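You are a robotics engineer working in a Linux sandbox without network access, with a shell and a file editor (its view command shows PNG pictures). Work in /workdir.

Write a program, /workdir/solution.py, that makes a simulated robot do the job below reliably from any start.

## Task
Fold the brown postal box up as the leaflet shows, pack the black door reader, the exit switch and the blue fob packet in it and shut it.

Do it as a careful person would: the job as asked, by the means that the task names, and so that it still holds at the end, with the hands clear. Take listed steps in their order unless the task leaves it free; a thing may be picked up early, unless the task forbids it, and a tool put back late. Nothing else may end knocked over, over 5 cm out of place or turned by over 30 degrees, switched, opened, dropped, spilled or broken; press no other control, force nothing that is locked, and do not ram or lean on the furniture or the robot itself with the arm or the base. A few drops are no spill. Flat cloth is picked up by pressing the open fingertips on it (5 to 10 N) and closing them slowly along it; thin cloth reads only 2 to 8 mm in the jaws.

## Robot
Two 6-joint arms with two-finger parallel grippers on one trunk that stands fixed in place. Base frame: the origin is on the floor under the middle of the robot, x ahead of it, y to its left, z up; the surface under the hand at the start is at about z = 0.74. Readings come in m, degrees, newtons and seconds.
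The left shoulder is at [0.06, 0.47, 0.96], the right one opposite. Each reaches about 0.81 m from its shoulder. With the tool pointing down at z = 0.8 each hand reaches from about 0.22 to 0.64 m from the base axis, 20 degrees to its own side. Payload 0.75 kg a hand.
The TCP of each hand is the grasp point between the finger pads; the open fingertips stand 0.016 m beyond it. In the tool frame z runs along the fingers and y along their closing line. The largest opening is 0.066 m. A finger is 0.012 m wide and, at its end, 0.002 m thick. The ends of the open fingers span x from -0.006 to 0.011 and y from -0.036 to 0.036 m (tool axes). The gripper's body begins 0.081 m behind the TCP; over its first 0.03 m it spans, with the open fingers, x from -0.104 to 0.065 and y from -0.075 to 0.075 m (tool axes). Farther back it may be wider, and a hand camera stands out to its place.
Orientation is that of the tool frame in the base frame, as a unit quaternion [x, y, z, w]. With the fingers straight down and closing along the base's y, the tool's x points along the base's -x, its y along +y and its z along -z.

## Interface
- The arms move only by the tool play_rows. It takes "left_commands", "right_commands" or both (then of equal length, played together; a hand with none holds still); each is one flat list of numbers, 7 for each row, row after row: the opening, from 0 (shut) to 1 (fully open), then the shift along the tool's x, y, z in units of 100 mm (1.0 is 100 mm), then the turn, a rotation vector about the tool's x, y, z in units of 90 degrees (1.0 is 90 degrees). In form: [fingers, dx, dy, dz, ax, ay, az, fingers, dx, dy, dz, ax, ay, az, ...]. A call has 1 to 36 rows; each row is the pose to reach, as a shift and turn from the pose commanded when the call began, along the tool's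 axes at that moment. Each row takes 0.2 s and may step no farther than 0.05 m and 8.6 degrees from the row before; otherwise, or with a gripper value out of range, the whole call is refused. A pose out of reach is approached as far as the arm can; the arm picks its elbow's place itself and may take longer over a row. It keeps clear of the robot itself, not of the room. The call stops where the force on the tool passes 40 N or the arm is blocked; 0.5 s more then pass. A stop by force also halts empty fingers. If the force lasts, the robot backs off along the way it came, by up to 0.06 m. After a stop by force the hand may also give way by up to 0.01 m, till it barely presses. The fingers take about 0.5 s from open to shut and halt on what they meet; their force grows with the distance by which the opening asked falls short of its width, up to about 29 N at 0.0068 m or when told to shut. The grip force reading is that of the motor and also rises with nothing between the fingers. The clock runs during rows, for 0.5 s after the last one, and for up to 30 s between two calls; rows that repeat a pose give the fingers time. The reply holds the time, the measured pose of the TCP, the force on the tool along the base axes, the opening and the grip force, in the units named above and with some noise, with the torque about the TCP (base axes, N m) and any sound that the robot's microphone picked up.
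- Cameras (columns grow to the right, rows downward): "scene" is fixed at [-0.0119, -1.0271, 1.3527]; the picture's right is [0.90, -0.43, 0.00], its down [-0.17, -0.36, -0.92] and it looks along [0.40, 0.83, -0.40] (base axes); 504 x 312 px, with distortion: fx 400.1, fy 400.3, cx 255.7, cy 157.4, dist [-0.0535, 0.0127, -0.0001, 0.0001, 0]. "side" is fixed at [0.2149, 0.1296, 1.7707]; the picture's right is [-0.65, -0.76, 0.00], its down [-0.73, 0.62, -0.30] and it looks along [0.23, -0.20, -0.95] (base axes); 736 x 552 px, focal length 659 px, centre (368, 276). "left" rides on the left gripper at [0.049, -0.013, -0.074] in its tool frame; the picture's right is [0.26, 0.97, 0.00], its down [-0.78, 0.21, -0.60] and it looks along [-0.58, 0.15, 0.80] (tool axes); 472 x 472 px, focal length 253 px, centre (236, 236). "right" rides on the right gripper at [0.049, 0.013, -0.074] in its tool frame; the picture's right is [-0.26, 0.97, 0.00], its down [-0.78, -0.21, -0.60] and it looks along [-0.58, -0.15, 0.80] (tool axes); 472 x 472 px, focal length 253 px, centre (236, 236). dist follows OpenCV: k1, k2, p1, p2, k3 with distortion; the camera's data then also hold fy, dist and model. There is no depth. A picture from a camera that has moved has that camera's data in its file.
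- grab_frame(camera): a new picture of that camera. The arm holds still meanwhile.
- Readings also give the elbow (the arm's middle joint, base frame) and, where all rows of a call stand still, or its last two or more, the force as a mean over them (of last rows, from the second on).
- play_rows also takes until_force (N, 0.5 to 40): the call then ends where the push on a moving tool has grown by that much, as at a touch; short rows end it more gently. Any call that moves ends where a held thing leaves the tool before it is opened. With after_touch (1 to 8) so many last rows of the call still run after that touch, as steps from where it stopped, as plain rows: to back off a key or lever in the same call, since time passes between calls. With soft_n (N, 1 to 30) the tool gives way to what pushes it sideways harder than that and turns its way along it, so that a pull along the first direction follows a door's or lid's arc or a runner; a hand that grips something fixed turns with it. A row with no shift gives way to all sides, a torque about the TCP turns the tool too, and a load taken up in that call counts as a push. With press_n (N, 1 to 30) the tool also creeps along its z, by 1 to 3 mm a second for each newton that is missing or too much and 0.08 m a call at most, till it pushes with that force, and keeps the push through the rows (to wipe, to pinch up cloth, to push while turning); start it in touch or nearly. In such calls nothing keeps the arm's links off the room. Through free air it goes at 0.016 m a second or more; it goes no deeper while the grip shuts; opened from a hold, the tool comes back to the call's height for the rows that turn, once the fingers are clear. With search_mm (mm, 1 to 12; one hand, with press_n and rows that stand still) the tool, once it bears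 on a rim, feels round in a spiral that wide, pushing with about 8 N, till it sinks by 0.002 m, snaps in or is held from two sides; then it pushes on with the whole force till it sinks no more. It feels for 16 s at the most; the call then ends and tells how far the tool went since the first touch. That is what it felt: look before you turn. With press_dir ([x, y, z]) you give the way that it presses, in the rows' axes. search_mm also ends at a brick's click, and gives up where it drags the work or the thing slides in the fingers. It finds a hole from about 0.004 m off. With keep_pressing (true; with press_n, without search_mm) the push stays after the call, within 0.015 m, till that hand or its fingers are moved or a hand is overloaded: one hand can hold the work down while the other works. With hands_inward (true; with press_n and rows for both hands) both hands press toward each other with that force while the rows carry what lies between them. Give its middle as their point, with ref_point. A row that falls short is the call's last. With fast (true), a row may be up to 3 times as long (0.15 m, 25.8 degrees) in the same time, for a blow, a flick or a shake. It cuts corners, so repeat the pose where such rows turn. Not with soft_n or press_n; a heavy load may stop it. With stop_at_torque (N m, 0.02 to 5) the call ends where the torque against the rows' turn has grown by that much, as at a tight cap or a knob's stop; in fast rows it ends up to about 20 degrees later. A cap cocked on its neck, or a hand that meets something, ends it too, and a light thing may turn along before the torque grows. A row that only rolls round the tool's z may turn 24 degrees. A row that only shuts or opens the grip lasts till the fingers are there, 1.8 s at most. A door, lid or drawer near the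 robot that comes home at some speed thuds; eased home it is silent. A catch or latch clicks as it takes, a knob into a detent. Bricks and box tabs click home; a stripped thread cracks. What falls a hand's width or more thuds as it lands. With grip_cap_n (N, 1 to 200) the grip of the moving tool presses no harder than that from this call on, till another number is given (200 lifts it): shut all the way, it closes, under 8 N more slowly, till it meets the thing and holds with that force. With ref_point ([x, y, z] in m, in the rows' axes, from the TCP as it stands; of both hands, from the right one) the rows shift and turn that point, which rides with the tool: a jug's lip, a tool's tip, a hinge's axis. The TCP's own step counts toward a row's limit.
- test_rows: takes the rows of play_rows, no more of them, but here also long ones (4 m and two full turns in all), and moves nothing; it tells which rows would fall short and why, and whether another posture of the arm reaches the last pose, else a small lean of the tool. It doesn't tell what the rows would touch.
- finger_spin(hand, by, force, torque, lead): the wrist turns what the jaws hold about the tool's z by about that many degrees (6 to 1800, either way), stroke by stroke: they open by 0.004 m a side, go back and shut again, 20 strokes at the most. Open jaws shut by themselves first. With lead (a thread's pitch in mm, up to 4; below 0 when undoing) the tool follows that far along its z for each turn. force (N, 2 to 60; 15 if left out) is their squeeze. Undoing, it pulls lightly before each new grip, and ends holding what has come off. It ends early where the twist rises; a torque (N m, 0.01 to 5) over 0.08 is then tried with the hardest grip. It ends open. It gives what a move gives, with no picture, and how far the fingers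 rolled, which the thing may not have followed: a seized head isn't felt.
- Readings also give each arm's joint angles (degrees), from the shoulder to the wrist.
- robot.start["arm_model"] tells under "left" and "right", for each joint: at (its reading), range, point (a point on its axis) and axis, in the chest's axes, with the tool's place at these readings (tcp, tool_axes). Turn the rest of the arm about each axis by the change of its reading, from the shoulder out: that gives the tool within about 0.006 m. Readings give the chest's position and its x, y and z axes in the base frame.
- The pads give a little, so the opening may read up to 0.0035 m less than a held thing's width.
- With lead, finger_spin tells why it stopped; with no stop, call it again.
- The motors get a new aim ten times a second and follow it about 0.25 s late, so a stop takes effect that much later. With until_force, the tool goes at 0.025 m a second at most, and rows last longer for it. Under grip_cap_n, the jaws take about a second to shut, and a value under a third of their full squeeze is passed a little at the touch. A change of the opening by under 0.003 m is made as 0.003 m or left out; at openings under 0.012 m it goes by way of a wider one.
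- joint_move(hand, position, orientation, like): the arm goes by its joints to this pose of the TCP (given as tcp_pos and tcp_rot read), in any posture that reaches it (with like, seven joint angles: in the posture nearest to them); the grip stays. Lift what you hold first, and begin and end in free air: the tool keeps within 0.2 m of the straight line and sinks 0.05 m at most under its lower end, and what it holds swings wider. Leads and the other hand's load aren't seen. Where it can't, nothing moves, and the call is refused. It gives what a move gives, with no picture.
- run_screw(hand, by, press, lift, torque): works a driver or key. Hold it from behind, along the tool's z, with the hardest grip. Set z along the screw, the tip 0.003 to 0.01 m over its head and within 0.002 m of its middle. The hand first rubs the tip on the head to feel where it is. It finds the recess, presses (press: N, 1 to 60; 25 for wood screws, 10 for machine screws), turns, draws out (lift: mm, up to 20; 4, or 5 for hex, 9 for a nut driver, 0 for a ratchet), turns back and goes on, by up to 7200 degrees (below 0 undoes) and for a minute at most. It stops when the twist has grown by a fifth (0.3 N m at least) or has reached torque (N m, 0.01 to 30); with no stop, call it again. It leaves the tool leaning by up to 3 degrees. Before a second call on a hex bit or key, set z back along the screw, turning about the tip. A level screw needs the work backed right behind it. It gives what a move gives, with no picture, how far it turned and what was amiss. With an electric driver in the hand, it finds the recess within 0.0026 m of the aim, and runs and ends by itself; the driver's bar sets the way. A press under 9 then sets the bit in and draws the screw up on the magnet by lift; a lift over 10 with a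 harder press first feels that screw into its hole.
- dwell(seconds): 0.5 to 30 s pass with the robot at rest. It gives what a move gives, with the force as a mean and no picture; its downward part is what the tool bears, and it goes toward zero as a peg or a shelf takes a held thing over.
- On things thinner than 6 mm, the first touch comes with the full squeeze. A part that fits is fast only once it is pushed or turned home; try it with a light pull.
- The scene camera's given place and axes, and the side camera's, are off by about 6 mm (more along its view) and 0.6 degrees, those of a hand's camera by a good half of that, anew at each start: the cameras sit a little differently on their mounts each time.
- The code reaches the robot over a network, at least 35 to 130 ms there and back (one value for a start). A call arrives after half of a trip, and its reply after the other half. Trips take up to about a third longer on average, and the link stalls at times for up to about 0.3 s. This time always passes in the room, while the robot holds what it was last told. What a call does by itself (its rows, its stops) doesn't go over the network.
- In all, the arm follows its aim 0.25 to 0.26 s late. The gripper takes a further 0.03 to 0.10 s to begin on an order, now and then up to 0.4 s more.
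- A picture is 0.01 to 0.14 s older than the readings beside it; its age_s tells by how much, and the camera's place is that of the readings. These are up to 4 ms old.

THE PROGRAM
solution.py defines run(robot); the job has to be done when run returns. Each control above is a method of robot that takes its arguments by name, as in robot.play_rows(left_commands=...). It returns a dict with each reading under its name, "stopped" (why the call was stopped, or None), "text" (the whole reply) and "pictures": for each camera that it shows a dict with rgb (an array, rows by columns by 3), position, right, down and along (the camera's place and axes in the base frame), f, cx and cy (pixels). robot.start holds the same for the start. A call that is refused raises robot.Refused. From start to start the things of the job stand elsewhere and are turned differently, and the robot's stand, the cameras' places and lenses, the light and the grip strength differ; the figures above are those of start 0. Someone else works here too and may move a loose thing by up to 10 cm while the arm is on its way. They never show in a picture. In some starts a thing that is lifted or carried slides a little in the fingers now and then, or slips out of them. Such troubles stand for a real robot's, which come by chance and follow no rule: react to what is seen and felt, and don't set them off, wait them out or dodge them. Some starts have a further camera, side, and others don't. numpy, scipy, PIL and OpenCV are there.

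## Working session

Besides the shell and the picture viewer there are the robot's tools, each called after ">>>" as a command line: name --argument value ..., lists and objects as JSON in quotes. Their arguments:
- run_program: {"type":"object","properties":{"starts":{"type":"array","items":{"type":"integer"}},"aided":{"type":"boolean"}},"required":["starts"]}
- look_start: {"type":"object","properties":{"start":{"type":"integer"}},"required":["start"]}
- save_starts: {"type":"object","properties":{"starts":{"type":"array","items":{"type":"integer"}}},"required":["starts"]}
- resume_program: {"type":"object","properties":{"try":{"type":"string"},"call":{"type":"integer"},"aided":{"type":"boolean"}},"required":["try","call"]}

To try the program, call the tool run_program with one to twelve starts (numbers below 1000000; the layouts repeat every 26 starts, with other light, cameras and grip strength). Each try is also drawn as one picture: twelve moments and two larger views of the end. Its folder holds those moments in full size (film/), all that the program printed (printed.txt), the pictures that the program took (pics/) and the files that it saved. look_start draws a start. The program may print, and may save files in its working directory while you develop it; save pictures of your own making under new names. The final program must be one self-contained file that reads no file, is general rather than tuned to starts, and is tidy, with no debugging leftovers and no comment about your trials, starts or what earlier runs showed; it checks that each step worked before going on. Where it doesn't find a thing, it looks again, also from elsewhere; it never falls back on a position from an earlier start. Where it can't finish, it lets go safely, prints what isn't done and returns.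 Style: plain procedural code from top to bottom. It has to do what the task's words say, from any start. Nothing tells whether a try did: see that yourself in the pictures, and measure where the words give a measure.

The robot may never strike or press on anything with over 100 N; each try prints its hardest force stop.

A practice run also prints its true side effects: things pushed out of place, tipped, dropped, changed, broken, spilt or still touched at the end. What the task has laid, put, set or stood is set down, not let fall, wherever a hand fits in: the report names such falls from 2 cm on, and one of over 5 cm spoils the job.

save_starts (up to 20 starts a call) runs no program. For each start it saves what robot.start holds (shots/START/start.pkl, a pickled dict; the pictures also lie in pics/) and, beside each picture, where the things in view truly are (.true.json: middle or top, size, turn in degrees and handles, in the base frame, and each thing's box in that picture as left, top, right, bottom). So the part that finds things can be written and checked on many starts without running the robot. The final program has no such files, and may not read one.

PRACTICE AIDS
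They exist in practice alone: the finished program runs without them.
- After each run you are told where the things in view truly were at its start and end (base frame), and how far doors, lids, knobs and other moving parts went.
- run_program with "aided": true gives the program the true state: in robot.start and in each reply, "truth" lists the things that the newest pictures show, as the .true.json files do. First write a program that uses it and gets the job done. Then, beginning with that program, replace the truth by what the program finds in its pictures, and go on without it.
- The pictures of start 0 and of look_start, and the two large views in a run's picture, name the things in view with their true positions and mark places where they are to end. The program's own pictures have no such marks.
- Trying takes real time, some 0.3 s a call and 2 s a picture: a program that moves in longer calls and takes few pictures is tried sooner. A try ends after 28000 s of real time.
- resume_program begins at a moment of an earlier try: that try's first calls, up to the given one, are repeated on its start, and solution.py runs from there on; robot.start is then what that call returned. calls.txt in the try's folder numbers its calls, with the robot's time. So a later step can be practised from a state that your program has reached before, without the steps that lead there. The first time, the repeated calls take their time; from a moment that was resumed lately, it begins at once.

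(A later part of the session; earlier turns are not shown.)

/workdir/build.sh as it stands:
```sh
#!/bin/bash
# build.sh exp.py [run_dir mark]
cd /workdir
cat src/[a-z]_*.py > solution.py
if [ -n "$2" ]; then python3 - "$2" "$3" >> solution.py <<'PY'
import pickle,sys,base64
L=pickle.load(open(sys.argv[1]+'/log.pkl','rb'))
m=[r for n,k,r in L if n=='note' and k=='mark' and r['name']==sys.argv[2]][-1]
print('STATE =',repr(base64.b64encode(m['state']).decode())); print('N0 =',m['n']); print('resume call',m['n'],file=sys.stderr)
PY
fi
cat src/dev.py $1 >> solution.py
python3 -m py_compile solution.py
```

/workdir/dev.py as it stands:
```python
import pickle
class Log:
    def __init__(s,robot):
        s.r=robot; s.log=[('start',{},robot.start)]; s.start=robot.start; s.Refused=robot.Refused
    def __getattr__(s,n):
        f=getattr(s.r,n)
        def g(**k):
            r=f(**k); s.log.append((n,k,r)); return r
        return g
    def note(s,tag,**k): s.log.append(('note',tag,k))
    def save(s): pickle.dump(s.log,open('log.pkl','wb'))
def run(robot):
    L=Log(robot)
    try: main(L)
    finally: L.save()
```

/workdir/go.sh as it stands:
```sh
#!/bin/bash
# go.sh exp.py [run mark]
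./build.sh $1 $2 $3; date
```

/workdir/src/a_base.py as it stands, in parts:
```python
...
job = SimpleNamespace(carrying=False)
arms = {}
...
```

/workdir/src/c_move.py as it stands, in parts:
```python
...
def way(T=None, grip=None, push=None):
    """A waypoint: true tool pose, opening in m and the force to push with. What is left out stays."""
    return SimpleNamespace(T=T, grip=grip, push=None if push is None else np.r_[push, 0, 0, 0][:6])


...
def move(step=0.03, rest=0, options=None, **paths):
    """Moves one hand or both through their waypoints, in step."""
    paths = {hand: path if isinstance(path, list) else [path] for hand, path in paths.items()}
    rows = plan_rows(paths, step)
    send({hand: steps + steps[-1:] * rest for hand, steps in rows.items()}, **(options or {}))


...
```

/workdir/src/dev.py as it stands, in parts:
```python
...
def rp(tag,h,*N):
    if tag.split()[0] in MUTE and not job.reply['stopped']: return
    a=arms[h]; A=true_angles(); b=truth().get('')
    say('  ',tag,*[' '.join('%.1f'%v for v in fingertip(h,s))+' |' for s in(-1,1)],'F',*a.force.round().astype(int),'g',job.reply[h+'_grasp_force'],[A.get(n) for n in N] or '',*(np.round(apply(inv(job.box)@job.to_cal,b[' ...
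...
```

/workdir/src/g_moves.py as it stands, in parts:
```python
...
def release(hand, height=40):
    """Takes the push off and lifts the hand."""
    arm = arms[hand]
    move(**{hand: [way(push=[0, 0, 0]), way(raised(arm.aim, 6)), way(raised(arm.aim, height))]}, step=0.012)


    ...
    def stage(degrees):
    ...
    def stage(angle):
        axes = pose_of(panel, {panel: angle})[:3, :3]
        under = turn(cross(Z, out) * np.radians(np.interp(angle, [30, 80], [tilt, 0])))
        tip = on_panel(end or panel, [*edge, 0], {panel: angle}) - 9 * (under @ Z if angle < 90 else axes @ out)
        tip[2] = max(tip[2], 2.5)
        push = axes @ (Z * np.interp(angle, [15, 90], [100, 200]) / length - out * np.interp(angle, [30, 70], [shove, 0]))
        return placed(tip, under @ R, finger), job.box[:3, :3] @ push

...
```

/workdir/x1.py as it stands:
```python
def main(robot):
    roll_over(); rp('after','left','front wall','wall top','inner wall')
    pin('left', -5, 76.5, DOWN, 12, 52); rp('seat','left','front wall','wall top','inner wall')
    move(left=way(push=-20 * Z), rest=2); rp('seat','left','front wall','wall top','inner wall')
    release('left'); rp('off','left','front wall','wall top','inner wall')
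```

```bash
cd /workdir && cat src/g_moves.py
```

```text
# ---------------------------------------------------------------- moves round the box (mm, in the box's frame)

CORNER = np.array([8.5, 0, 16.6])
WIDE = JAWS / MM


def heading(degrees, lean=0):
    """The tool's axes when its tips lean toward this heading, with the closing line level."""
    return rot('z', degrees) @ rot('y', -lean) @ DOWN


def placed(point, R, finger=0, width=WIDE):
    """The tool pose that puts one fingertip (1 or -1; 0 for the middle between them) at a point."""
    return job.box @ frame((point - R @ (CORNER + [0, finger * width / 2, 0])) * MM, R)


def raised(T, height):
    return frame([0, 0, height * MM]) @ T


def pose_of(panel, angles):
    return folded({**job.angles, **angles})[panel]


def on_panel(panel, point, angles):
    return apply(pose_of(panel, angles), np.array(point, float) * MM) / MM


def fingertip(hand, finger):
    arm = arms[hand]
    return apply(inv(job.box) @ arm.pose, (CORNER + [0, finger * arm.width / MM / 2, 0]) * MM) / MM


def wrench(T, *loads):
    """The force and torque at the TCP that make up these (point, force) pairs."""
    total = np.zeros(6)
    for point, force in loads:
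        force = job.box[:3, :3] @ force
        total += np.r_[force, cross(apply(job.box, point * MM) - T[:3, 3], force)]
    return total


def within_reach(arm, T):
    wrist = apply(T, [0, 0, -0.2]) - arm.points[1]
    return frame(unit(wrist) * min(0, 0.578 - np.linalg.norm(wrist))) @ T


def travel(hand, T, grip=None):
    """Lifts the hand above the box, carries it over with the wrist unwound and lowers it to T."""
    arm = arms[hand]
    top = max(apply(pose, body.corners)[:, 2].max() for pose, body in box_solids(job.box, job.angles))
    level = max(top, TABLE + 0.03) + 0.05
    first, last = (within_reach(arm, raised(pose, max(0, level - pose[2, 3]) / MM)) for pose in (arm.aim, T))
    if arm.astray:
        move(**{hand: way(first)})
        reset_command(hand)
    start = end = solve(arm, first, arm.aim_q + arm.offsets)[0]
    for share in np.linspace(0.1, 1, 10):
        end = solve(arm, blend(first, last, share), end)[0]
    if np.cos(end[3]) < -0.3:
        end = end * [1, 1, 1, 1, -1, 1] + [0, 0, 0, np.pi, 0, np.pi]
    end = (end + np.pi) % (2 * np.pi) - np.pi
    path = [frame(blend(first, last, share)[:3, 3], forward(arm, start + share * (end - start))[0][:3, :3])
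            for share in np.linspace(0, 1, 2 + int(np.abs(end - start).max()))]
    move(**{hand: [way(first)] + [way(pose, grip) for pose in path[1:]] + [way(T)]}, step=0.04)


def release(hand, height=40):
    """Takes the push off and lifts the hand."""
    arm = arms[hand]
    move(**{hand: [way(push=[0, 0, 0]), way(raised(arm.aim, 6)), way(raised(arm.aim, height))]}, step=0.012)


def park(hand):
    travel(hand, frame([0.33, 0.36 if hand == 'left' else -0.33, 0.97], DOWN), JAWS)


def wait(seconds):
    take_readings(job.robot.dwell(seconds=seconds))


def look_from(hand, T):
    """A picture from this pose of the hand, or from as near to it as the arm reaches."""
    travel(hand, within_reach(arms[hand], T), JAWS)
    move(**{hand: way()})
    return look(hand)


def survey(hand, expected=None, steps=(4,)):
    """Looks at the box from its front (left hand) or from behind its lid, and from farther off if need be."""
    y, R = (115, heading(-90, 5)) if hand == 'left' else (-275, heading(90, 5))
    shots = []
    for x, out, z in ((0, 1, 185), (-40, 1.15, 240), (40, 1.15, 240)):
        shots = shots[1:] + [look_from(hand, placed(np.array([x, y * out, z + (job.angles['back wall'] > 25) * 40]), R))]
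        place, angles, agrees = fit_box(shots, expected or {}, steps)
        if agrees:
            job.box, job.angles = place, angles
            return
        steps = (30, 15, 8, 4)
    raise Trouble('the box is not to be seen')


def bear_down(hand, push_for, load, force):
    """Presses down until the wrist reads this force; gives the load that had to be asked for."""
    for _ in range(3):
        short = force - arms[hand].force[2]
        if abs(short) < 4:
            break
        load = np.clip(load + 0.7 * short, 2, 32)
        move(**{hand: way(push=push_for(load))})
    return load


def pin(hand, x, y, R, force=20, z=3):
    """Holds the card down with the shut fingers."""
    T = placed(np.array([x, y, z]), R)
    travel(hand, raised(T, 10), 0)
    settle(hand, within=3 * MM, tries=2)
    move(**{hand: [way(T), way(push=-10 * Z)]}, step=0.005)
    bear_down(hand, lambda load: -load * Z, 10, force)


def slide_blank(goal):
    """Slides the blank with a fingertip of each hand on it."""
    spots = {'left': (np.array([-20, 20, 3]), heading(-50, 15)), 'right': (np.array([-20, -230, 3]), heading(40, 15))}
    for hand, spot in spots.items():
        travel(hand, raised(placed(*spot), 10), 0)
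    move(**{hand: [way(placed(*spot)), way(push=-4 * Z)] for hand, spot in spots.items()}, step=0.005)
    along = unit(goal[:3, 3] - job.box[:3, 3])
    job.box = frame(along * 5 * MM) @ goal
    move(**{hand: [way(push=5 * along - 4 * Z), way(placed(*spot))] for hand, spot in spots.items()}, step=0.008, rest=2)
    move(**{hand: [way(push=[0, 0, 0]), way(raised(arms[hand].aim, 15))] for hand in HANDS}, step=0.01)
    job.box = goal


def slide_tray(goal):
    """Slides the box by its front wall."""
    grasp = inv(job.box) @ placed(np.array([-5.5, 78, 22]), DOWN)
    travel('left', raised(job.box @ grasp, 40), 0.03)
    move(left=[way(job.box @ grasp), way(grip=0)], rest=3, step=0.015)
    move(left=way(goal @ grasp), step=0.012)
    settle('left', within=2 * MM, tries=2)
    job.box = goal
    move(left=[way(grip=0.025), way(), way(raised(goal @ grasp, 60))], step=0.02)


def bring_to(x, y, within):
    """Slides the box to where the hands reach it best."""
    for attempt in range(4):
        off = place_of(job.box) - [x, y, 0]
        if np.linalg.norm(off * [1, 1, 0.15]) < (within + 3 * attempt) * MM:
            return
        (slide_tray if job.angles['inner wall'] > 75 else slide_blank)(standing(x, y, 0))
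        survey('left', steps=(8, 4))
    raise Trouble('the box does not slide')


def spanning(inner, outer, R, finger):
    """The tool pose nearest to the axes R with one fingertip at outer and the other at inner."""
    axis = cross(R[:, 1], finger * unit(outer - inner))
    return placed((inner + outer) / 2, turn(axis) @ R)


def prise(hand, panel, edge, R, top=34):
    """Bends a flat flap up: one finger holds the card down while the other grips the flap's edge and lifts it."""
    arm, (_, middle, out, _) = arms[hand], PANELS[panel]
    finger, length = np.sign(R[:, 1] @ out), np.subtract(edge, middle) @ out[:2] + 3 * (panel == 'inner wall')
    outer = np.array([*edge, -0.5]) + out * 4.5
    inner = outer - out * WIDE + 3.5 * Z
    T, load = spanning(inner, outer, R, finger), 14
    travel(hand, raised(T, 9), JAWS)
    settle(hand)
    move(**{hand: [way(T), way(push=wrench(T, (inner, -load * Z), (outer, -2 * Z)))]}, step=0.004)
    load = bear_down(hand, lambda load: wrench(T, (inner, -load * Z), (outer, -2 * Z)), load, 24)
    rp('press', hand, panel)
    move(**{hand: way(grip=0)}, rest=5, options=dict(grip_cap_n=10))
    rp('squeeze', hand, panel)
    first, inner, span = arm.pose, fingertip(hand, -finger), arm.width / MM
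    arm.aim, arm.aim_q, arm.turned_at = first, arm.q.copy(), arm.q.copy()

    def stage(degrees):
        angle = np.radians(degrees)
        run, rise = span - length * (1 - np.cos(angle)), length * np.sin(angle) - 3
        tilt, width = np.arctan2(rise, run) + 3 / span, np.hypot(run, rise)
        swing = hinge(inner * MM, cross(out, Z), tilt)
        T = job.box @ swing @ frame(out * (width - span) / 2 * MM) @ inv(job.box) @ first
        lift = min(2.5, 12 * angle) * Z - (2 + 14 * tilt) * out
        return way(T, push=wrench(T, (inner, -load * Z), (inner + out * run + Z * rise, lift)))

    for angles in ([0], [3, 6], [9, 12, 15], np.arange(18, top + 1, 3)):
        if job.reply['stopped'] or arm.width < 0.04:
            break
        load = np.clip(load + 0.6 * (30 - arm.force[2]), 8, 32)
        move(**{hand: [stage(angle) for angle in angles]}, step=0.006)
        rp('lifted %.0f' % load, hand, panel)
    else:
        wait(3)
    move(**{hand: way(push=arm.push / 4)})
    move(**{hand: way(grip=JAWS)}, rest=1, options=dict(grip_cap_n=200))
    release(hand)


def sweep(hand, panel, edge, R, top, end=None, tilt=20):
    """Folds a bent flap over with the pad of one finger and holds it there till the crease has set."""
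    arm, (_, middle, out, _) = arms[hand], PANELS[panel]
    finger, length, shove = np.sign(R[:, 1] @ out), np.subtract(edge, middle) @ out[:2], 7 - tilt / 8

    def stage(angle):
        axes = pose_of(panel, {panel: angle})[:3, :3]
        under = turn(cross(Z, out) * np.radians(np.interp(angle, [30, 80], [tilt, 0])))
        tip = on_panel(end or panel, [*edge, 0], {panel: angle}) - 9 * (under @ Z if angle < 90 else axes @ out)
        tip[2] = max(tip[2], 2.5)
        push = axes @ (Z * np.interp(angle, [15, 90], [100, 200]) / length - out * np.interp(angle, [30, 70], [shove, 0]))
        return placed(tip, under @ R, finger), job.box[:3, :3] @ push

    start = job.angles[panel]
    T, outward = stage(start)[0], job.box[:3, :3] @ out
    travel(hand, raised(frame(outward * 11 * MM) @ T, 3), JAWS)
    settle(hand, within=2 * MM)
    path = [way(T), way(push=-outward * (shove if start < 45 else 2)), way()]
    path += [way(T, push=push) for T, push in map(stage, np.linspace(start, top, 2 + int((top - start) / 7))[1:])]
    move(**{hand: path}, step=0.006)
    rp('swept', hand, panel)
    for _ in range(4):
        if top > 135:
            reached = 180 - np.degrees(np.arcsin(min(1, (fingertip(hand, finger)[2] - 1.5) / (length - 11))))
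            move(**{hand: way(push=arm.push[:3] - np.clip(0.45 * (top - reached), -5, 5) * (0.3 * outward + Z))})
            rp('firm %d' % reached, hand, panel)
        wait(1.5)
    rp('held', hand, panel)
    back = [stage(angle)[0] for angle in np.linspace(top, 0.6 * (top - 22), 6)]
    clear = frame(outward * 10 * MM) @ back[-1]
    move(**{hand: [way(T, push=[0, 0, 0]) for T in back] + [way(clear), way(raised(clear, 40))]}, step=0.012)


def fold_ear(ear, top=161):
    """Takes an ear between the fingers and turns it in about its crease, far enough for the crease to set."""
    side, (x, y), out, _ = PANELS[ear]
    down, along = -np.sign(x) * X, np.sign(x * y) * Y
    on_ear = frame((np.array([x, y, 1.5]) - 13 * down + 38 * out - 2 * along) * MM,
                   np.transpose([along, cross(down, along), down]))

    def stage(angle, tilt=91):
        return job.box @ pose_of(ear, {side: tilt, ear: angle}) @ on_ear

    first = stage(job.angles[ear], job.angles[side])
    travel('left', first @ frame([0, 0, -0.03]), 0.03)
    settle('left', within=3 * MM, tries=1)
    move(left=[way(first), way(grip=4.5 * MM), way()], step=0.008)
    rp('forked', 'left', ear, side)
    move(left=[way(stage(angle)) for angle in np.linspace(job.angles[ear], top, 13)])
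    wait(6)
    rp('held', 'left', ear, side)
    back = [stage(angle) for angle in np.linspace(top, 0.62 * (top - 15), 6)]
    move(left=[way(T) for T in back] + [way(grip=0.022), way(), way(back[-1] @ frame([0, 0, -0.04]))], step=0.012)


def roll_over():
    """Curls the inner wall down over the ears and pinches it to the front wall."""
    def stage(y, z, outer, tilt, push):
        R, width = rot('x', -tilt) @ DOWN, min(WIDE, (outer - y) / np.cos(np.radians(tilt)))
        return way(placed(np.array([0, y, z]), R, -1, width) @ frame([0.006, 0, 0]), width * MM,
                   job.box[:3, :3] @ np.r_[0, push])

    def behind(front):
        return stage(*on_panel('inner wall', [0, 155, 0], {'front wall': front})[1:], 200, 30, [-2, 0])

    travel('left', behind(job.angles['front wall'] - 16).T, JAWS)
    settle('left', within=2 * MM, tries=2)
    parts = ([behind(front) for front in np.linspace(job.angles['front wall'], 88, 5)],
             [stage(66, 63, 105, 30, [-5, -5]), stage(60, 51, 84, 30, [-2, -8]), stage(60, 44, 83.5, 30, [-2, -7])],
             [stage(52, 35, 83.5, 20, [-2, -3]), stage(47, 22, 83.5, 8, [-2, -2]), stage(47, 7, 83.5, 0, [0, 0])],
             [stage(y, 8, 83, 0, [0, 0]) for y in range(50, 74, 3)] + [way(grip=0)] * 4,
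             [way(push=-10 * Z), way()], [way(push=-18 * Z), way()], [way(push=-26 * Z), way()])
    for part in parts:
        move(left=part, step=0.005)
        rp('roll', 'left', 'front wall', 'wall top', 'inner wall', 'far side', 'far front ear')
        if job.reply['stopped']:
            break
    move(left=[way(push=[0, 0, 0]), way(grip=max(0.02, arms['left'].width + 0.01)), way()])
    release('left', 70)


def lift_lid(top=52):
    """Lifts the lid by its near wing till the back crease has set, so that a finger fits under it."""
    def stage(angle):
        angles = {'back wall': 0.85 * angle, 'lid': 0.15 * angle, 'near wing': job.angles['near wing'] + 5}
        return placed(on_panel('near wing', [-107, -203, 1.5], angles) - [0, 5.5, 6], heading(90))

    travel('right', raised(stage(0), 35), 0.026)
    settle('right', within=2 * MM, tries=2)
    move(right=way(stage(0)), step=0.012)
    move(right=way(grip=0), rest=4, options=dict(grip_cap_n=10))
    move(right=[way(stage(angle)) for angle in np.linspace(4, top, 13)], step=0.012)
    rp('lid up', 'right', 'back wall', 'lid', 'near wing', 'lid flap')
    wait(5)
    move(right=[way(stage(angle)) for angle in np.linspace(top, 22, 6)], step=0.015)
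    move(right=[way(grip=0.024), way(), way(raised(stage(22), 45))], options=dict(grip_cap_n=200), step=0.015)


def behind_lid(back, lid, width, x=0, inset=20):
    """The hand's pose with one finger on the lid's outer face, this far from its front edge."""
    along = rot('x', min(-back - lid, -45 if width else -68))[:, 1]
    tip = on_panel('lid', [x, -284, 0 if width else -2], {'back wall': back, 'lid': lid}) + inset * along
    return placed(tip, rot('x', 45) @ DOWN, -1, width)


def get_behind_lid(width, x=0):
    T = frame(job.box[:3, :3] @ [0, -0.01, -0.006]) @ behind_lid(job.angles['back wall'], job.angles['lid'], width, x)
    travel('right', T @ frame([0, 0, -0.035]), width * MM)
    move(right=way(T), step=0.012)


def swing_back_up():
    get_behind_lid(WIDE)
    path = [(back, 0) for back in np.linspace(job.angles['back wall'], 88, 12)] + [(90, 6), (90, 12)]
    move(right=[way(behind_lid(*angles, WIDE)) for angles in path], step=0.012)
    rp('upright', 'right', 'back wall', 'lid', 'near wing', 'far wing', 'lid flap')
    wait(6)
    move(right=[way(behind_lid(back, 0, WIDE)) for back in np.linspace(90, 48, 6)], step=0.02)
    move(right=way(arms['right'].aim @ frame([0, 0, -0.06])))


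def swing_lid_shut():
    """The right hand swings the lid over; the left takes it on, tucks the flap in and presses the lid home."""
    def tuck(y, z, tilt=11, push=(0, 0)):
        return way(placed(np.array([-30, y, z]), rot('x', -tilt) @ DOWN, 1), JAWS, job.box[:3, :3] @ np.r_[0, push])

    pin('left', -55, 79.5, rot('x', -40) @ DOWN, 13, 51)
    get_behind_lid(0, 35)
    path = [behind_lid(back, 0, 0, 35) for back in np.linspace(job.angles['back wall'], 90, 8)]
    path += [behind_lid(90, lid, 0, 35, 20 + lid) for lid in np.linspace(6, 57, 9)]
    move(right=[way(T) for T in path], step=0.012)
    rp('over', 'right', 'back wall', 'lid', 'near wing', 'far wing', 'lid flap')
    release('left', 8)
    move(left=[way(placed(np.array([-50, 125, 80]), rot('x', -35) @ DOWN, 1, 0)),
               way(placed(np.array([-40, 125, 135]), rot('x', -20) @ DOWN, 1, 0)), tuck(100, 135)])
    move(left=tuck(98, 88, push=(0, -2)), step=0.008)
    stop = placed(np.array([20, -86, 38]), rot('x', 45) @ DOWN, 0, 0)
    move(right=[way(T @ frame([0, 0, -back])) for T, back in ((arms['right'].aim, 0.02), (stop, 0.05), (stop, 0.008))])
    settle('right', within=2 * MM, tries=2)
    move(right=way(stop), step=0.004)
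    for y, z, push in ((84, 78, (-2, -2)), (72, 70, (-3, -2)), (70, 63, (-3, -2)), (71, 57, (-3, -2))):
        move(left=tuck(y, z, push=push), right=way(push=job.box[:3, :3] @ Y * -0.6 * push[0]), step=0.004)
        rp('tuck', 'left', 'back wall', 'lid', 'near wing', 'far wing', 'lid flap')
    move(left=tuck(88, 57, push=(0, -1)), right=way(push=[0, 0, 0]), step=0.004)
    move(left=[tuck(92, 60, 0, (0, -4)), tuck(92, 52, 0, (0, -4)), tuck(92, 52, 0, (0, -10))], step=0.004)
    wait(8)
    rp('pressed', 'left', 'back wall', 'lid', 'near wing', 'far wing', 'lid flap')
    move(right=way(stop @ frame([0, 0, -0.06])))
    release('left', 60)
```

```bash
cd /workdir && cat src/h_steps.py lib.py tr.py dry.py
```

```text
# ---------------------------------------------------------------- the steps; each tells whether it has worked

VIEWS = {  # fingertips' place over the blank, heading and lean
    'left': [(0, 115, 185, -90, 5), (-50, 130, 90, 0, 5), (90, 90, 65, -90, 10), (-80, 90, 65, -130, 5), (-50, -60, 75, -30, 20)],
    'right': [(0, -275, 185, 90, 5), (-40, -280, 95, 0, 8), (80, -270, 75, 90, 15), (-85, -275, 70, 110, 5), (-40, -110, 75, 65, 40)]}
FOLDING = (0.385, 0.205)
SIDES = {'far side': 139.5, 'near side': -139.5}
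EARS = ('far front ear', 'near front ear', 'near back ear', 'far back ear')


def find_blank():
    """Finds the blank roughly, from high above the table."""
    for y in (0.22, 0.35, 0.1):
        shot = look_from('left', frame([0.33, y, 1.04], heading(-10, 10)))
        card, cells = from_above(shot, card_likeness(shot), TABLE)
        if (card > 0).sum() > 5000:
            job.box = standing(*np.median(cells[card > 0], 0)[:2] + [0, 0.06], 0)
            job.box, _, agrees = fit_box([shot], {}, (30, 15, 8, 4))
            if agrees:
                return
    raise Trouble('the blank is not to be seen')


def calibrate(count):
    """Fits the arms to the blank as seen from so many poses of each hand. Tells whether all the sights agree."""
    sights, mounts = [], []
    for hand in HANDS:
        for i, (*point, yaw, lean) in enumerate(VIEWS[hand][:count]):
            shot = look_from(hand, placed(np.array(point), heading(yaw, lean)))
            mount, information, seen = sight_fingers(shot)
            if seen > 25:
                mounts.append((hand, mount, root_of(information, [0.4 * MM, 0.005])))
            if i == 0:
                job.box = fit_box([shot], {}, (15, 8, 4))[0]
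            camera, information, fitted = sight_blank(shot, (20, 10, 5, 3, 3))
            sights.append((shot, camera, root_of(information, [0.6 * MM, 0.002])))
            error = fit_arms(sights, mounts)
            rp_cal(hand, seen, fitted, error)
            if fitted < 20 or error > 2:
                return False
        park(hand)
    return True


def lay_out():
    """Finds the blank, slides it to where both hands reach it and calibrates the arms on it."""
    park('right')
    find_blank()
    if not calibrate(2):
        return False
    bring_to(*FOLDING, 8)
    park('right')
    return calibrate(5)


def bend(hand, panel, edge, R, top=34):
    """Prises a flap up until it stands clear of the table."""
    for _ in range(4):
        if job.angles[panel] < 8:
            prise(hand, panel, edge, R, top)
            survey(hand, {panel: 15})
    if job.angles[panel] < 8:
        raise Trouble(f'the {panel} does not come up')


def raise_sides():
    bring_to(*FOLDING, 25)
    for side, x in SIDES.items():
        bend('left', side, (x, 0), heading(-90, 5))
    pin('right', 3, -73, heading(85, 46))
    for side, x in SIDES.items():
        if job.angles[side] < 87:
            sweep('left', side, (x, 35), heading(-90, 18), 157, tilt=20 if x > 0 else 0)
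            survey('left', {side: 92, **{ear: -25 for ear in EARS if PANELS[ear][0] == side}})
    release('right')
    return min(job.angles[side] for side in SIDES) >= 87


def turn_ears_in():
    pin('right', -20, -265, heading(60, 30), 14)
    for ear in EARS:
        if job.angles[ear] < 60:
            fold_ear(ear)
            survey('left', {ear: 88})
    release('right')
    return min(job.angles[ear] for ear in EARS) >= 60


def raise_front_wall():
    bring_to(*FOLDING, 25)
    bend('left', 'inner wall', (0, 183), heading(0), 45)
    pin('right', 5, -58, heading(75, 44))
    sweep('left', 'front wall', (0, 183), heading(0), 88, 'inner wall')
    survey('left', {'front wall': 46, 'inner wall': job.angles['inner wall']})
    if job.angles['front wall'] < 35:
        release('right')
    return job.angles['front wall'] >= 35


def roll_front_wall():
    roll_over()
    survey('left', {'front wall': 90, 'wall top': 85, 'inner wall': 95})
    if job.angles['front wall'] < 80:
        return False
    release('right')
    park('right')
    pin('left', -5, 76.5, DOWN, 12, 52)
    move(left=way(push=-20 * Z), rest=2)
    rp('seat', 'left', 'front wall', 'wall top', 'inner wall')
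    release('left')
    job.angles.update({'front wall': 90, 'wall top': 90, 'inner wall': 89})
    survey('left')
    return True


def raise_lid_flaps():
    bring_to(0.388, 0.17, 8)
    park('left')
    bend('right', 'far wing', (127.5, -243), heading(90, 9))
    bend('right', 'near wing', (-127.5, -225), heading(90, 5))
    bend('right', 'lid flap', (0, -322), heading(0, 5))
    mark('bent')
    pin('left', 15, -158, heading(-70, 30) @ rot('z', -60), 22)
    flaps = (('far wing', (127.5, -238), heading(90, 34), 152, 20, 88),
             ('near wing', (-127.5, -248), heading(107, 22), 156, 15, 88),
             ('lid flap', (30, -322), rot('x', 15) @ DOWN, 122, 10, 55))
    for panel, edge, R, top, tilt, least in flaps:
        if job.angles[panel] < least:
            sweep('right', panel, edge, R, top, tilt=tilt)
            survey('right', {panel: 0.68 * (top - 15)})
    release('left')
    return all(job.angles[panel] >= least for panel, *_, least in flaps)


def raise_back_wall():
    pin('left', 0, 20, heading(-90, 28), 15)
    if job.angles['back wall'] < 10:
        lift_lid()
        survey('right', {'back wall': 15})
    if job.angles['back wall'] >= 10:
        swing_back_up()
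        survey('right', {'back wall': 42})
    release('left')
    park('right')
    return job.angles['back wall'] > 30


SLOTS = {'door reader': (0, -45, 0, 15), 'exit switch': (31, 20, 90, 23), 'fob packet': (-31, 20, 90, 23)}
PACKING = (0.375, 0.055)


def seek(name):
    """Looks over the table beside the box, and then into the box, for one of the goods."""
    for x, y, z, yaw in ((0.33, -0.36, 1.02, 0), (0.42, -0.42, 1.0, 60), (0.3, -0.25, 1.04, -30)):
        found = find_good(look_from('right', frame([x, y, z], heading(yaw, 12))), name, TABLE + 8 * MM)
        if found is not None:
            return found
    raise Trouble(f'the {name} is not to be seen')


def grasp_on(name, lean):
    """The tool's pose in a good's frame."""
    R = heading(0, lean)
    return frame((np.array([6, 0, 3.5]) - R @ CORNER) * MM, R)


def facing_away(T):
    """A good's pose, turned end for end if need be, so that it points away from the right arm."""
    return T if T[:2, 0] @ [1, 1] > 0 else T @ frame(R=rot('z', 180))


def pick(name, lean):
    """Takes one of the goods, after a last look from close by. Tells whether it is in the fingers."""
    found = seek(name)
    for _ in range(3):
        grasp = facing_away(found) @ grasp_on(name, lean)
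        body = apply(grasp, [(x, y, -0.081) for x in (-0.104, 0.065) for y in (-0.07, 0.07)])
        if body[:, 0].min() < job.box[0, 3] + 0.1 and body[:, 1].max() + 0.235 > job.box[1, 3]:
            park('right')
            bring_to(PACKING[0], body[:, 1].max() + 0.25, 8)
        before, found = found, find_good(look_from('right', raised(grasp, 75)), name, found[2, 3])
        if found is None:
            return False
        if np.abs(twist_of(inv(facing_away(before)) @ facing_away(found)) * [1, 1, 1, 0, 0, 0.1]).max() < 0.02:
            break
    else:
        return False
    grasp = facing_away(found) @ grasp_on(name, lean)
    move(right=way(raised(grasp, 22)), step=0.02)
    settle('right', within=2 * MM, tries=2)
    move(right=way(grasp), step=0.006, rest=1)
    move(right=way(grip=0), rest=5, options=dict(grip_cap_n=12))
    rp('gripped', 'right')
    return abs(arms['right'].width / MM - GOODS[name][0][1]) < 5


def pack(name):
    x, y, yaw, lean = SLOTS[name]
    bring_to(*PACKING, 8)
    park('left')
    if not pick(name, lean):
        move(right=way(grip=JAWS), rest=2, options=dict(grip_cap_n=200))
        return False
    move(right=way(raised(arms['right'].aim, 25)), step=0.01)
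    bring_to(*PACKING, 8)
    park('left')
    goal = job.box @ frame(np.array([x, y, 3]) * MM, rot('z', yaw))
    T = goal @ grasp_on(name, lean)
    travel('right', raised(T, 65))
    settle('right', within=2 * MM, tries=2)
    rp('carried', 'right')
    move(right=[way(raised(T, 8)), way()], step=0.012)
    move(right=[way(T), way(push=-3 * Z), way()], step=0.003)
    rp('set down', 'right')
    move(right=[way(grip=0.054), way(push=[0, 0, 0]), way()], options=dict(grip_cap_n=200))
    move(right=way(raised(T, 60)), step=0.012)
    found = find_good(look_from('right', raised(T, 75)), name, goal[2, 3])
    rp_packed(name, found)
    return found is not None


def shut_box():
    park('right')
    survey('left')
    swing_lid_shut()
    job.angles.update({'back wall': 88, 'lid': 92, 'lid flap': 88})
    survey('left', {'lid': 92}, (8, 4))
    park('left')
    park('right')
    return job.angles['lid'] > 85


STEPS = [('lay the blank out', lay_out), ('raise the sides', raise_sides), ('turn the ears in', turn_ears_in),
         ('raise the front wall', raise_front_wall), ('roll the front wall over', roll_front_wall),
         ("raise the lid's wings and flap", raise_lid_flaps), ('raise the back wall', raise_back_wall),
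         *((f'pack the {name}', lambda name=name: pack(name)) for name in SLOTS), ('shut the box', shut_box)]


def begin(robot):
    job.robot, job.box = robot, np.eye(4)
    job.angles = {panel: 0 for panel in PANELS if panel != 'base'}
    set_up_arms(robot.start)
import pickle,sys,glob
exec(''.join(open(f).read() for f in sorted(glob.glob('/workdir/src/[a-z]_*.py'))))
np.set_printoptions(precision=2,suppress=True,linewidth=190)
def logof(n): return pickle.load(open(sorted(glob.glob(f"/workdir/runs/{n:03d}*" if isinstance(n,int) else f"/workdir/runs/{n}"))[0]+'/log.pkl','rb'))
def state(n,name=None):
    m=[r for k,t,r in logof(n) if k=='note' and t=='mark' and name in(None,r['name'])][-1]
    j,a=pickle.loads(m['state']); vars(job).update(j); arms.update(a)
def shots_of(n):
    out=[]
    for k,a,r in logof(n):
        if k=='note': continue
        if 'left_tcp_pos' in r: take_readings(r)
        if k=='grab_frame':
            c=a['camera']; s=shot_of(r['pictures'][c],c if c in HANDS else None); s.truth=r.get('truth'); s.name=c; out.append(s)
    return out
def canvas(shot,k=3): return cv2.resize(shot.rgb[...,::-1].astype(np.uint8),None,fx=k,fy=k,interpolation=cv2.INTER_CUBIC)
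def dots(im,at,k=3,col=(0,0,255),r=1):
    for u,v in at*k:
        if abs(u)<1e4 and abs(v)<1e4: cv2.circle(im,(int(u),int(v)),r,col,-1)
def rect(s,cam,x0,x1,y0,y1,z,k,grid=10):
    xs=x0+(np.arange(int((x1-x0)*k))+.5)/k; ys=y1-(np.arange(int((y1-y0)*k))+.5)/k
    Xg,Yg=np.meshgrid(xs,ys); uv=(pixels(s,apply(inv(cam),np.stack([Xg,Yg,0*Xg+z],-1)*MM))-.5).astype(np.float32)
    im=cv2.remap(s.rgb[...,::-1].astype(np.uint8),uv[...,0],uv[...,1],cv2.INTER_CUBIC)
    for x in range(int(np.ceil(x0/grid))*grid,int(x1),grid):
        for y in range(int(np.ceil(y0/grid))*grid,int(y1),grid): cv2.circle(im,(int((x-x0)*k),int((y1-y)*k)),2,(0,0,255),-1)
        cv2.putText(im,str(x),(int((x-x0)*k)-14,14),0,.4,(255,255,255))
    for y in range(int(np.ceil(y0/grid))*grid,int(y1),grid): cv2.putText(im,str(y),(0,int((y1-y)*k)+4),0,.4,(255,255,255))
    return im
def notes(n,tag): return [r for k,t,r in logof(n) if k=='note' and t==tag]
def unpack(r):
    j,a=pickle.loads(r['state']); vars(job).update(j); arms.update(a); out=[]
    for d in r.get('shots') or [r['shot']]:
        s=SimpleNamespace(**d); s.rgb=s.rgb.astype(np.float32); s.light=s.rgb.max(2); out.append(s)
    return out
def pic(s,solids=None,k=1):
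    im=cv2.resize((np.nan_to_num(s.rgb[...,::-1])*140).clip(0,255).astype(np.uint8),None,fx=k,fy=k,interpolation=cv2.INTER_CUBIC)
    if solids: dots(im,outline_of(s,solids,2)[1],k)
    return im
def sheet(ims,cols,f='/tmp/a.png'):
    ims=ims+[ims[0]*0]*(-len(ims)%cols); cv2.imwrite(f,np.vstack([np.hstack(ims[i:i+cols]) for i in range(0,len(ims),cols)]))
import pickle,sys,glob
d=sys.argv[1]; a,b=int(sys.argv[2]),int(sys.argv[3]); names=sys.argv[4:]
d=glob.glob(f'runs/{d}*')[0]
L=pickle.load(open(d+'/log.pkl','rb'))
n=int(open(d+'/solution.py').read().split('\nN0 = ')[1].split()[0]) if '\nN0 = ' in open(d+'/solution.py').read() else 0
for k,arg,r in L[1:]:
    if k=='note': continue
    n+=1
    if a<=n<=b:
        T={''.join(w[0] for w in t['name'].replace('brown postal box','').replace('right','near').replace('left','far').replace('lid wing','wing').split()):t for t in r.get('truth',[])}
        print(n,k[:4],[T.get(x,{}).get('now') for x in names],T.get('',{}).get('centre'),T.get('',{}).get('yaw'),'L',r.get('left_wrist_force',''),r.get('left_grip_width',''),'R',r.get('right_wrist_force',''),(r.get('stopped') or '')[:60])
# offline kinematic dry run of the whole job: python3 dry.py LAYOUT
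exec(open('lib.py').read()); exec(open('src/dev.py').read())
D=pickle.load(open('layouts.pkl','rb')); L=int(sys.argv[1]); st=pickle.load(open(f'shots/{L}/start.pkl','rb'))
begin(SimpleNamespace(start=st)); job.reply={**st,'stopped':None}
def rp(*a): pass
mark=rp_cal=rp_packed=wait=say=rp
def settle(*a,**k): return True
def bear_down(h,f,load,force): return load
def send(rows,**o): pass
def look(c): return SimpleNamespace(hand=c)
def fit_box(shots,expected,steps): return job.box,{**job.angles,**expected},True
def find_blank(): look_from('left', frame([0.33, 0.22, 1.04], heading(-10, 10))); job.box=standing(*D[L]['brown postal box']['centre'][:2],0)
def calibrate(count):
    for hand in HANDS:
        for *point, yaw, lean in VIEWS[hand][:count]: look_from(hand, placed(np.array(point), heading(yaw, lean)))
        park(hand)
    return True
DONE={}
def find_good(shot,name,z):
    t={short(k):v for k,v in D[L].items()}[name]; return standing(*t['centre'][:2],np.radians(t['yaw']),0.748)
GR={k:np.array([(x,y,1.5) for x in np.arange(-140,141,4) for y in np.arange(-323,187,4) if cv2.pointPolygonTest(np.array(v[3],np.float32),(float(x),float(y)),True)>-1])*MM for k,v in PANELS.items()}
GAPS=[]; PG={}
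def command_for(arm,q,push):
    arm.q=q.copy(); arm.pose=arm.read=forward(arm,q+arm.offsets)[0]; arm.width=max(arm.grip*JAWS,0.003) if arm.grip>0.01 or WHO()not in('prise','pick') else 0.06 if WHO()=='prise' else 0.044; arm.force=np.array([0,0,30.])
    h='left' if arm is arms['left'] else 'right'; m=np.minimum(q-arm.limits[:,0],arm.limits[:,1]-q)
    GAPS.append((gap(),np.linalg.norm(apply(arm.pose,[0,0,-0.2])-arm.points[1]),np.degrees(m.min()),m.argmin(),abs(np.degrees(q[4])),h,WHO(),(apply(inv(job.box),arm.pose[:3,3])*1000).round()))
    if 'travel' in STACK() or WHO() in('pick','pack'):
        S=hand_spheres(h,arm.width); S[:,:3]=apply(inv(job.box)@arm.pose,S[:,:3]); S=np.delete(S,[0,1,7,8],0); F=folded(job.angles)
        for k,G in GR.items():
            d=round(1000*(np.linalg.norm(apply(F[k],G)[:,None]-S[None,:,:3],axis=2)-S[:,3]).min())
            if d<6: PG[(WHO(),h[0],abbr(k))]=min(d,PG.get((WHO(),h[0],abbr(k)),99))
    return q
def STACK():
    f=sys._getframe(); o=[]
    while f: o.append(f.f_code.co_name); f=f.f_back
    return o
def WHO(): return next(n for n in STACK() if n not in('STACK','WHO','command_for','plan_rows','move','travel','look_from','<genexpr>','<listcomp>','release'))
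first=int(sys.argv[2]) if len(sys.argv)>2 else 0
if first:
    job.box=standing(0.39,0.18,0); job.angles.update({k:90 for k in job.angles}); job.angles.update({'back wall':42,'lid':0,'lid flap':75}); park('left'); park('right'); GAPS.clear(); PG.clear()
for name,step in STEPS[first:]:
    try: step()
    except Trouble as e: print('TROUBLE',e,WHO())
    g=min(GAPS,key=lambda r:r[0]); r=max(GAPS,key=lambda r:r[1]); l=min(GAPS,key=lambda r:r[2]); w=min(GAPS,key=lambda r:r[4])
    print(name,'rows',len(GAPS),'| gap',g[0],g[5:] if g[0]<25 else '','| reach %.3f'%r[1],r[5:] if r[1]>.585 else '','| limit %.0f'%l[2],(l[3],*l[5:]) if l[2]<4 else '','| j5 %.0f'%w[4],w[5:] if w[4]<10 else '',PG); GAPS.clear(); PG.clear()
```

```bash
cd /workdir && ls runs | tail -12 && for s in 27; do echo == $s; cut -c1-210 runs/054_start$s/out.txt | tail -70; done; cat runs/055*/out.txt
```

```text
047_start0
048_start0
049_start0
050_start0
051_start0
052_start0
053_start0
054_start26
054_start27
054_start31
054_start50
055_start27
== 27
[18] cal 82/214/0.2 82/99/0.5 82/327/0.4 82/96/0.4 [343.4 146.8   0.4] off [-6.7 -3.1  0.4]
[26] see l [386 205   1] err [0.1 0.9 0. ] q 230 0.021  
[59] cal 82/277/0.2 82/100/0.5 82/175/0.5 82/123/0.6 82/103/0.7 82/321/0.6 82/92/0.6 82/196/0.6 82/205/0.6 82/128/0.7 [385.  206.4   0.4] off [-7.6 -0.4  0.1]
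[59] MARK s0 t=100
[77] see l [377 206   1] err [0.  1.4 0. ] fs=12(15) q 270 0.023  
[92] see l [384 203   0] err [-0.4  1.2  0. ] ns=14(14) q 297 0.026  
[110]    held -11.7 35.9 14.5 | 54.2 34.8 14.7 | F 6 1 10 g 0.5 [158.9] -4 2 1  
[114] see l [381 206   3] err [-0.1  0.9  0.1] fs=95(94) ffe=-39(-40) fbe=-25(-40) q 138 0.025  
[125]    held -51.2 36.8 16.7 | 14.7 38.6 16.5 | F -1 -2 11 g 0.5 [154.8] 8 -3 1  
[129] see l [389 201   0] err [ 0.3 -1.9  0.5] ns=92(92) nfe=-29(-31) nbe=-25(-31) q 161 0.028  
[130] MARK s1 t=234
[139]    held 79.1 34.7 22.1 | 74.4 36.4 22.1 | F -4 3 4 g 5.2 [156.0, 82.5] 0 2 2  
[144] see l [391 206  -1] err [-0.   0.7  0.2] ffe=88(91) nbe=-25(-31) q 217 0.028  
[151]    held -78.9 47.2 22.9 | -74.3 48.8 22.9 | F 2 -2 0 g 1.8 [151.7, 85.9] 0 0 2  
[155] see l [391 207  -1] err [-0.2  1.3  0.2] nfe=88(89) nbe=-25(-31) q 211 0.021  
[160]    held -76.0 -47.8 22.4 | -80.6 -46.2 22.4 | F 2 -2 0 g 2.1 [155.9, 83.5] 0 -1 2  
[164] see l [391 207  -1] err [0.1 1.5 0.1] nbe=88(92) q 201 0.019  
[171]    held 76.1 -37.8 22.5 | 80.7 -36.1 22.6 | F -1 1 3 g 0.6 [155.3, 83.2] 4 -2 1  
[175] see l [395 207  -2] err [-0.3  1.2  0.1] fbe=88(92) q 202 0.015  
[176] MARK s2 t=384
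[191] see l [396 200  -2] err [ 0.2  1.2 -0. ] iw=10(21) q 203 0.024  
[202]    held -2.1 2.3 92.2 | -1.5 68.2 92.4 | F -2 2 1 g 0.4 [79.6] 0 -2 1 ('gap', 11) 
[206] see l [396 199  -2] err [0.2 1.  0.1] fw=44(44) iw=25(23) fs=95(85) q 111 0.024  
[206] MARK s3 t=456
[209]    roll -5.4 75.5 76.0 | -4.7 132.3 43.0 | F -2 3 2 g 0.1 [86.4, 3.3, 25.0, 84.8, 89.8] 0 -1 1  
[210]    roll -5.4 56.5 44.9 | -5.4 80.7 30.9 | F -1 1 8 g 2.1 [90.7, 70.6, 45.2, 87.0, 94.6] 0 -1 1  
[211]    roll -3.0 45.1 7.1 | -2.9 81.4 7.1 | F -2 0 3 g 1.7 [90.4, 97.0, 47.2, 90.3, 92.2] 0 -1 1  
[212]    roll -3.0 71.9 4.5 | -3.0 80.3 4.5 | F 3 -4 -2 g 20.1 [90.0, 69.8, 110.2, 90.3, 89.6] 0 -1 1  
[217] see l [390 212  -2] err [-5.5 14.4 -0.1] fw=68(52) wt=85(50) iw=95(63) fs=85(90) q 86 0.059 DISAGREES 
[217] HELPED
[217] AGAIN roll the front wall over
[219]    roll -9.2 54.3 50.0 | -7.9 111.4 17.1 | F -2 0 2 g 0.1 [51.6, 50.5, 63.1, 90.3, 89.1] 0 0 1  
[220]    roll -10.5 61.3 44.7 | -10.1 96.9 24.6 | F -8 12 17 g 27.1 [54.9, -0.9, 121.5, 90.3, 92.7] 1 -2 1  
[221]    roll 0.9 54.5 12.7 | 1.3 94.5 13.2 | F -6 10 20 g 21.1 [65.8, 17.4, 101.5, 92.1, 139.2] 3 -5 1  
[222]    roll 1.0 55.8 12.2 | 1.4 95.3 12.4 | F 1 0 5 g 31.3 [64.2, 18.1, 101.6, 91.8, 136.8] 3 -5 1  
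[227] see l [393 209  -3] err [-5.9 15.7  0. ] fw=67(51) wt=85(18) iw=95(68) fs=85(92) ffe=88(92) q 87 0.055 DISAGREES 
[227] HELPED
[227] AGAIN roll the front wall over
[229]    roll -7.2 59.3 59.9 | -6.4 114.3 27.8 | F -1 1 2 g 0.0 [63.2, 32.8, 73.2, 91.9, 92.3] 0 0 1  
[230]    roll -9.6 60.3 40.4 | -9.6 82.8 27.7 | F -1 3 6 g 1.9 [86.2, 45.7, 88.8, 91.9, 92.3] 0 0 1  
[231]    roll -4.9 47.5 5.1 | -4.7 83.5 5.3 | F -2 1 2 g 0.8 [83.4, 44.6, 92.0, 91.9, 89.4] 0 0 1  
[232]    roll -5.7 53.2 3.4 | -5.4 84.3 3.4 | F 4 -7 -4 g 28.1 [85.9, 17.6, 121.1, 91.9, 89.5] -1 2 1  
[237] see l [398 207  -3] err [-0.5 12.3 -0.1] fw=63(51) wt=75(19) iw=95(67) q 83 0.031  
[237] HELPED
[237] AGAIN roll the front wall over
[237] Traceback (most recent call last):
  File "solution.py", line 1320, in run
    main(L)
    ~~~~^^^
  File "solution.py", line 1327, in main
    steps_from(0)
    ~~~~~~~~~~^^^
  File "solution.py", line 1313, in steps_from
    else: raise Trouble(name)
          ^^^^^^^^^^^^^^^^^^^
<run_path>.Trouble: roll the front wall over

[209]    roll -5.1 75.9 75.3 | -4.1 132.7 42.4 | F -2 2 1 g 0.0 [86.6, 3.2, 24.8, 84.8, 89.8] 0 -1 1  
[210]    roll -5.2 56.4 45.3 | -5.3 81.1 31.0 | F -1 2 9 g 1.8 [90.7, 69.3, 45.3, 86.8, 94.8] 0 -1 1  
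[211]    roll -2.8 45.6 10.4 | -2.4 81.4 10.4 | F -1 1 3 g 2.3 [90.4, 97.2, 47.9, 90.3, 92.3] 0 -1 1  
[212]    roll -2.4 72.0 10.3 | -2.3 80.3 10.3 | F 2 -2 -4 g 31.1 [90.0, 70.8, 109.4, 90.3, 89.6] 0 -1 1  
[213]    roll -2.4 72.0 10.0 | -2.3 80.3 10.0 | F 3 -3 5 g 31.2 [90.0, 71.0, 109.2, 90.3, 89.6] 0 -1 1  
[214]    roll -2.4 71.8 9.8 | -2.3 80.1 9.8 | F 3 -2 16 g 31.2 [89.9, 71.0, 109.1, 90.3, 89.6] 0 -1 1  
[215]    roll -2.4 71.8 9.5 | -2.3 80.1 9.5 | F 3 -2 25 g 32.0 [89.9, 71.6, 108.6, 90.3, 89.6] 0 -1 1  
[217]    after -3.7 69.5 78.4 | -3.6 89.7 78.6 | F 1 0 -1 g 0.1 [89.7, 73.5, 105.3] 0 -1 1  
[220] heard click, click
[221]    seat -5.5 73.8 51.2 | -5.5 73.8 51.2 | F 0 2 14 g 24.4 [89.5, 83.0, 96.1] 0 -1 1  
[222]    seat -5.6 73.7 49.8 | -5.6 73.7 49.8 | F 2 0 24 g 24.2 [89.4, 93.7, 85.4] 0 -1 1  
[223]    off -6.3 74.0 89.7 | -6.3 74.0 89.7 | F 0 -1 -1 g 24.5 [89.4, 94.1, 85.0] 0 -1 1  
```

View /workdir/start0/pics/000_side.png

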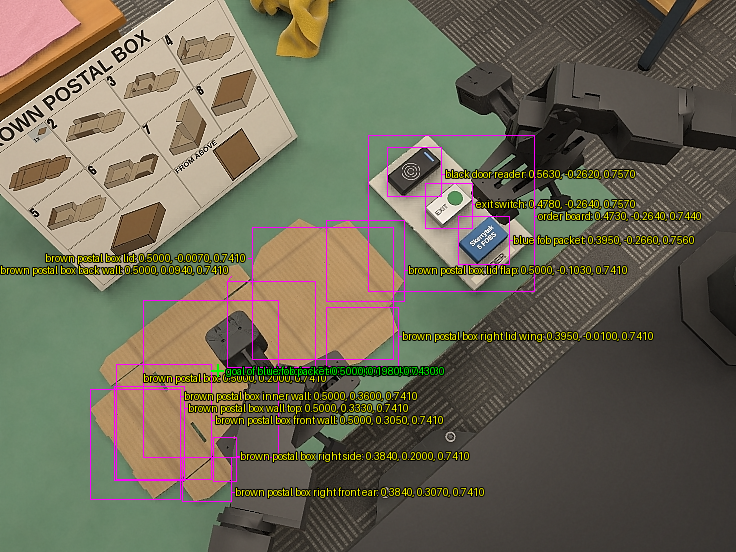

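```bash
cd /workdir && python3 - <<'E'
s=open('src/g_moves.py').read()
a=s.index("             [stage(52, 35, 83.5, 20"); b=s.index("def lift_lid")
s=s[:a]+"""             [stage(52, 35, 83.5, 20, [-2, -3]), stage(47, 22, 83.5, 8, [-2, -2]), stage(47, 10, 83.5, 0, [0, 0])],
             [stage(y, 11, 83, 0, [0, 0]) for y in range(50, 74, 3)] + [way(grip=0)] * 4)
    for part in parts:
        move(left=part, step=0.005)
        rp('roll', 'left', 'front wall', 'wall top', 'inner wall', 'far side', 'far front ear')
        if job.reply['stopped']:
            break
    move(left=way(), rest=4, options=dict(grip_cap_n=12))
    for load in (0, 10, 15, 20, 25, 30):
        move(left=way(push=-load * Z), rest=1)
        rp('drag', 'left', 'front wall', 'wall top', 'inner wall', 'far side', 'far front ear')
    move(left=[way(push=[0, 0, 0]), way(grip=max(0.02, arms['left'].width + 0.01)), way()], options=dict(grip_cap_n=200))
    release('left', 70)


"""+s[b:]
open('src/g_moves.py','w').write(s)
E
./go.sh x1.py runs/054_start27 s3
```

```text
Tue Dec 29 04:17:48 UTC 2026resume call 206
```

>>> resume_program --try "054_start27" --call 206 --aided true

```text
start 27: the program ran to its end; ended at 501 s after 21 calls; force stops 0; side effects: kitbox is still touched; picture: runs/056_start27/film.png
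truly, at the start (base frame, m): brown postal box middle [0.35, 0.15, 0.741], turned -180.0 degrees; black door reader middle [0.336, -0.398, 0.757], turned 177.0 degrees; brown postal box inside top [0.35, 0.148, 0.743], turned -180.0 degrees; exit switch middle [0.34, -0.313, 0.757], turned 177.0 degrees; blue fob packet middle [0.344, -0.23, 0.756], turned 177.0 degrees; brown postal box right back ear middle [0.235, 0.044, 0.741], turned to 0.0 degrees (shut 90.0, open 0.0); brown postal box back wall middle [0.35, 0.044, 0.741], turned to -0.0 degrees (shut 90.0, open 0.0); brown postal box right lid wing middle [0.245, -0.06, 0.741], turned to 0.0 degrees (shut 90.0, open 0.0); brown postal box lid middle [0.35, -0.057, 0.741], turned to 0.0 degrees (shut 90.0, open 0.0); order board middle [0.34, -0.308, 0.744], turned 177.0 degrees; brown postal box right side middle [0.234, 0.15, 0.741], turned to 0.0 degrees (shut 90.0, open 0.0); brown postal box left back ear middle [0.465, 0.044, 0.741], turned to 0.0 degrees (shut 90.0, open 0.0); brown postal box left lid wing middle [0.455, -0.06, 0.741], turned to 0.0 degrees (shut 90.0, open 0.0); brown postal box lid flap middle [0.35, -0.153, 0.741], turned to 0.0 degrees (shut 90.0, open 0.0); brown postal box left side middle [0.466, 0.15, 0.741], turned to 0.0 degrees (shut 90.0, open 0.0); brown postal box right front ear middle [0.234, 0.257, 0.741], turned to -0.0 degrees (shut 90.0, open 0.0)
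truly, at the end (base frame, m): brown postal box middle [0.403, 0.197, 0.741], turned 178.0 degrees; black door reader middle [0.336, -0.398, 0.757], turned 177.0 degrees; brown postal box inside top [0.403, 0.196, 0.743], turned 178.0 degrees; exit switch middle [0.34, -0.313, 0.757], turned 177.0 degrees; blue fob packet middle [0.344, -0.23, 0.756], turned 177.0 degrees; brown postal box back wall middle [0.4, 0.092, 0.742], turned to 0.1 degrees (shut 90.0, open 0.0); brown postal box wall top middle [0.406, 0.276, 0.79], turned to 79.7 degrees (shut 90.0, open 0.0); brown postal box right back ear middle [0.336, 0.122, 0.765], turned to 91.7 degrees (shut 90.0, open 0.0); brown postal box left back ear middle [0.465, 0.118, 0.765], turned to 91.3 degrees (shut 90.0, open 0.0); brown postal box inner wall middle [0.405, 0.272, 0.767], turned to 99.3 degrees (shut 90.0, open 0.0); brown postal box front wall middle [0.406, 0.279, 0.766], turned to 89.5 degrees (shut 90.0, open 0.0); brown postal box left front ear middle [0.468, 0.274, 0.765], turned to 89.6 degrees (shut 90.0, open 0.0); brown postal box right front ear middle [0.343, 0.278, 0.765], turned to 89.6 degrees (shut 90.0, open 0.0); brown postal box right side middle [0.312, 0.2, 0.766], turned to 90.3 degrees (shut 90.0, open 0.0); brown postal box left side middle [0.494, 0.194, 0.766], turned to 90.3 degrees (shut 90.0, open 0.0); brown postal box lid middle [0.396, -0.009, 0.742], turned to -0.1 degrees (shut 90.0, open 0.0)
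truly, parts that move: brown postal box right back ear turns from 90 (shut) to 0 (open) degrees: 0 at the start, 0 to 91.8 on the way, 91.7 at the end; brown postal box back wall turns from 90 (shut) to 0 (open) degrees: -0 at the start, -0 to 0.1 on the way, 0.1 at the end; brown postal box right lid wing turns from 90 (shut) to 0 (open) degrees: 0 at the start, 0 to 0 on the way, 0 at the end; brown postal box lid turns from 90 (shut) to 0 (open) degrees: 0 at the start, -0.1 to 0 on the way, -0.1 at the end; brown postal box right side turns from 90 (shut) to 0 (open) degrees: 0 at the start, 0 to 90.3 on the way, 90.3 at the end; brown postal box left back ear turns from 90 (shut) to 0 (open) degrees: 0 at the start, 0 to 91.4 on the way, 91.3 at the end; brown postal box left lid wing turns from 90 (shut) to 0 (open) degrees: 0 at the start, 0 to 0 on the way, 0 at the end; brown postal box lid flap turns from 90 (shut) to 0 (open) degrees: 0 at the start, 0 to 0 on the way, 0 at the end
```

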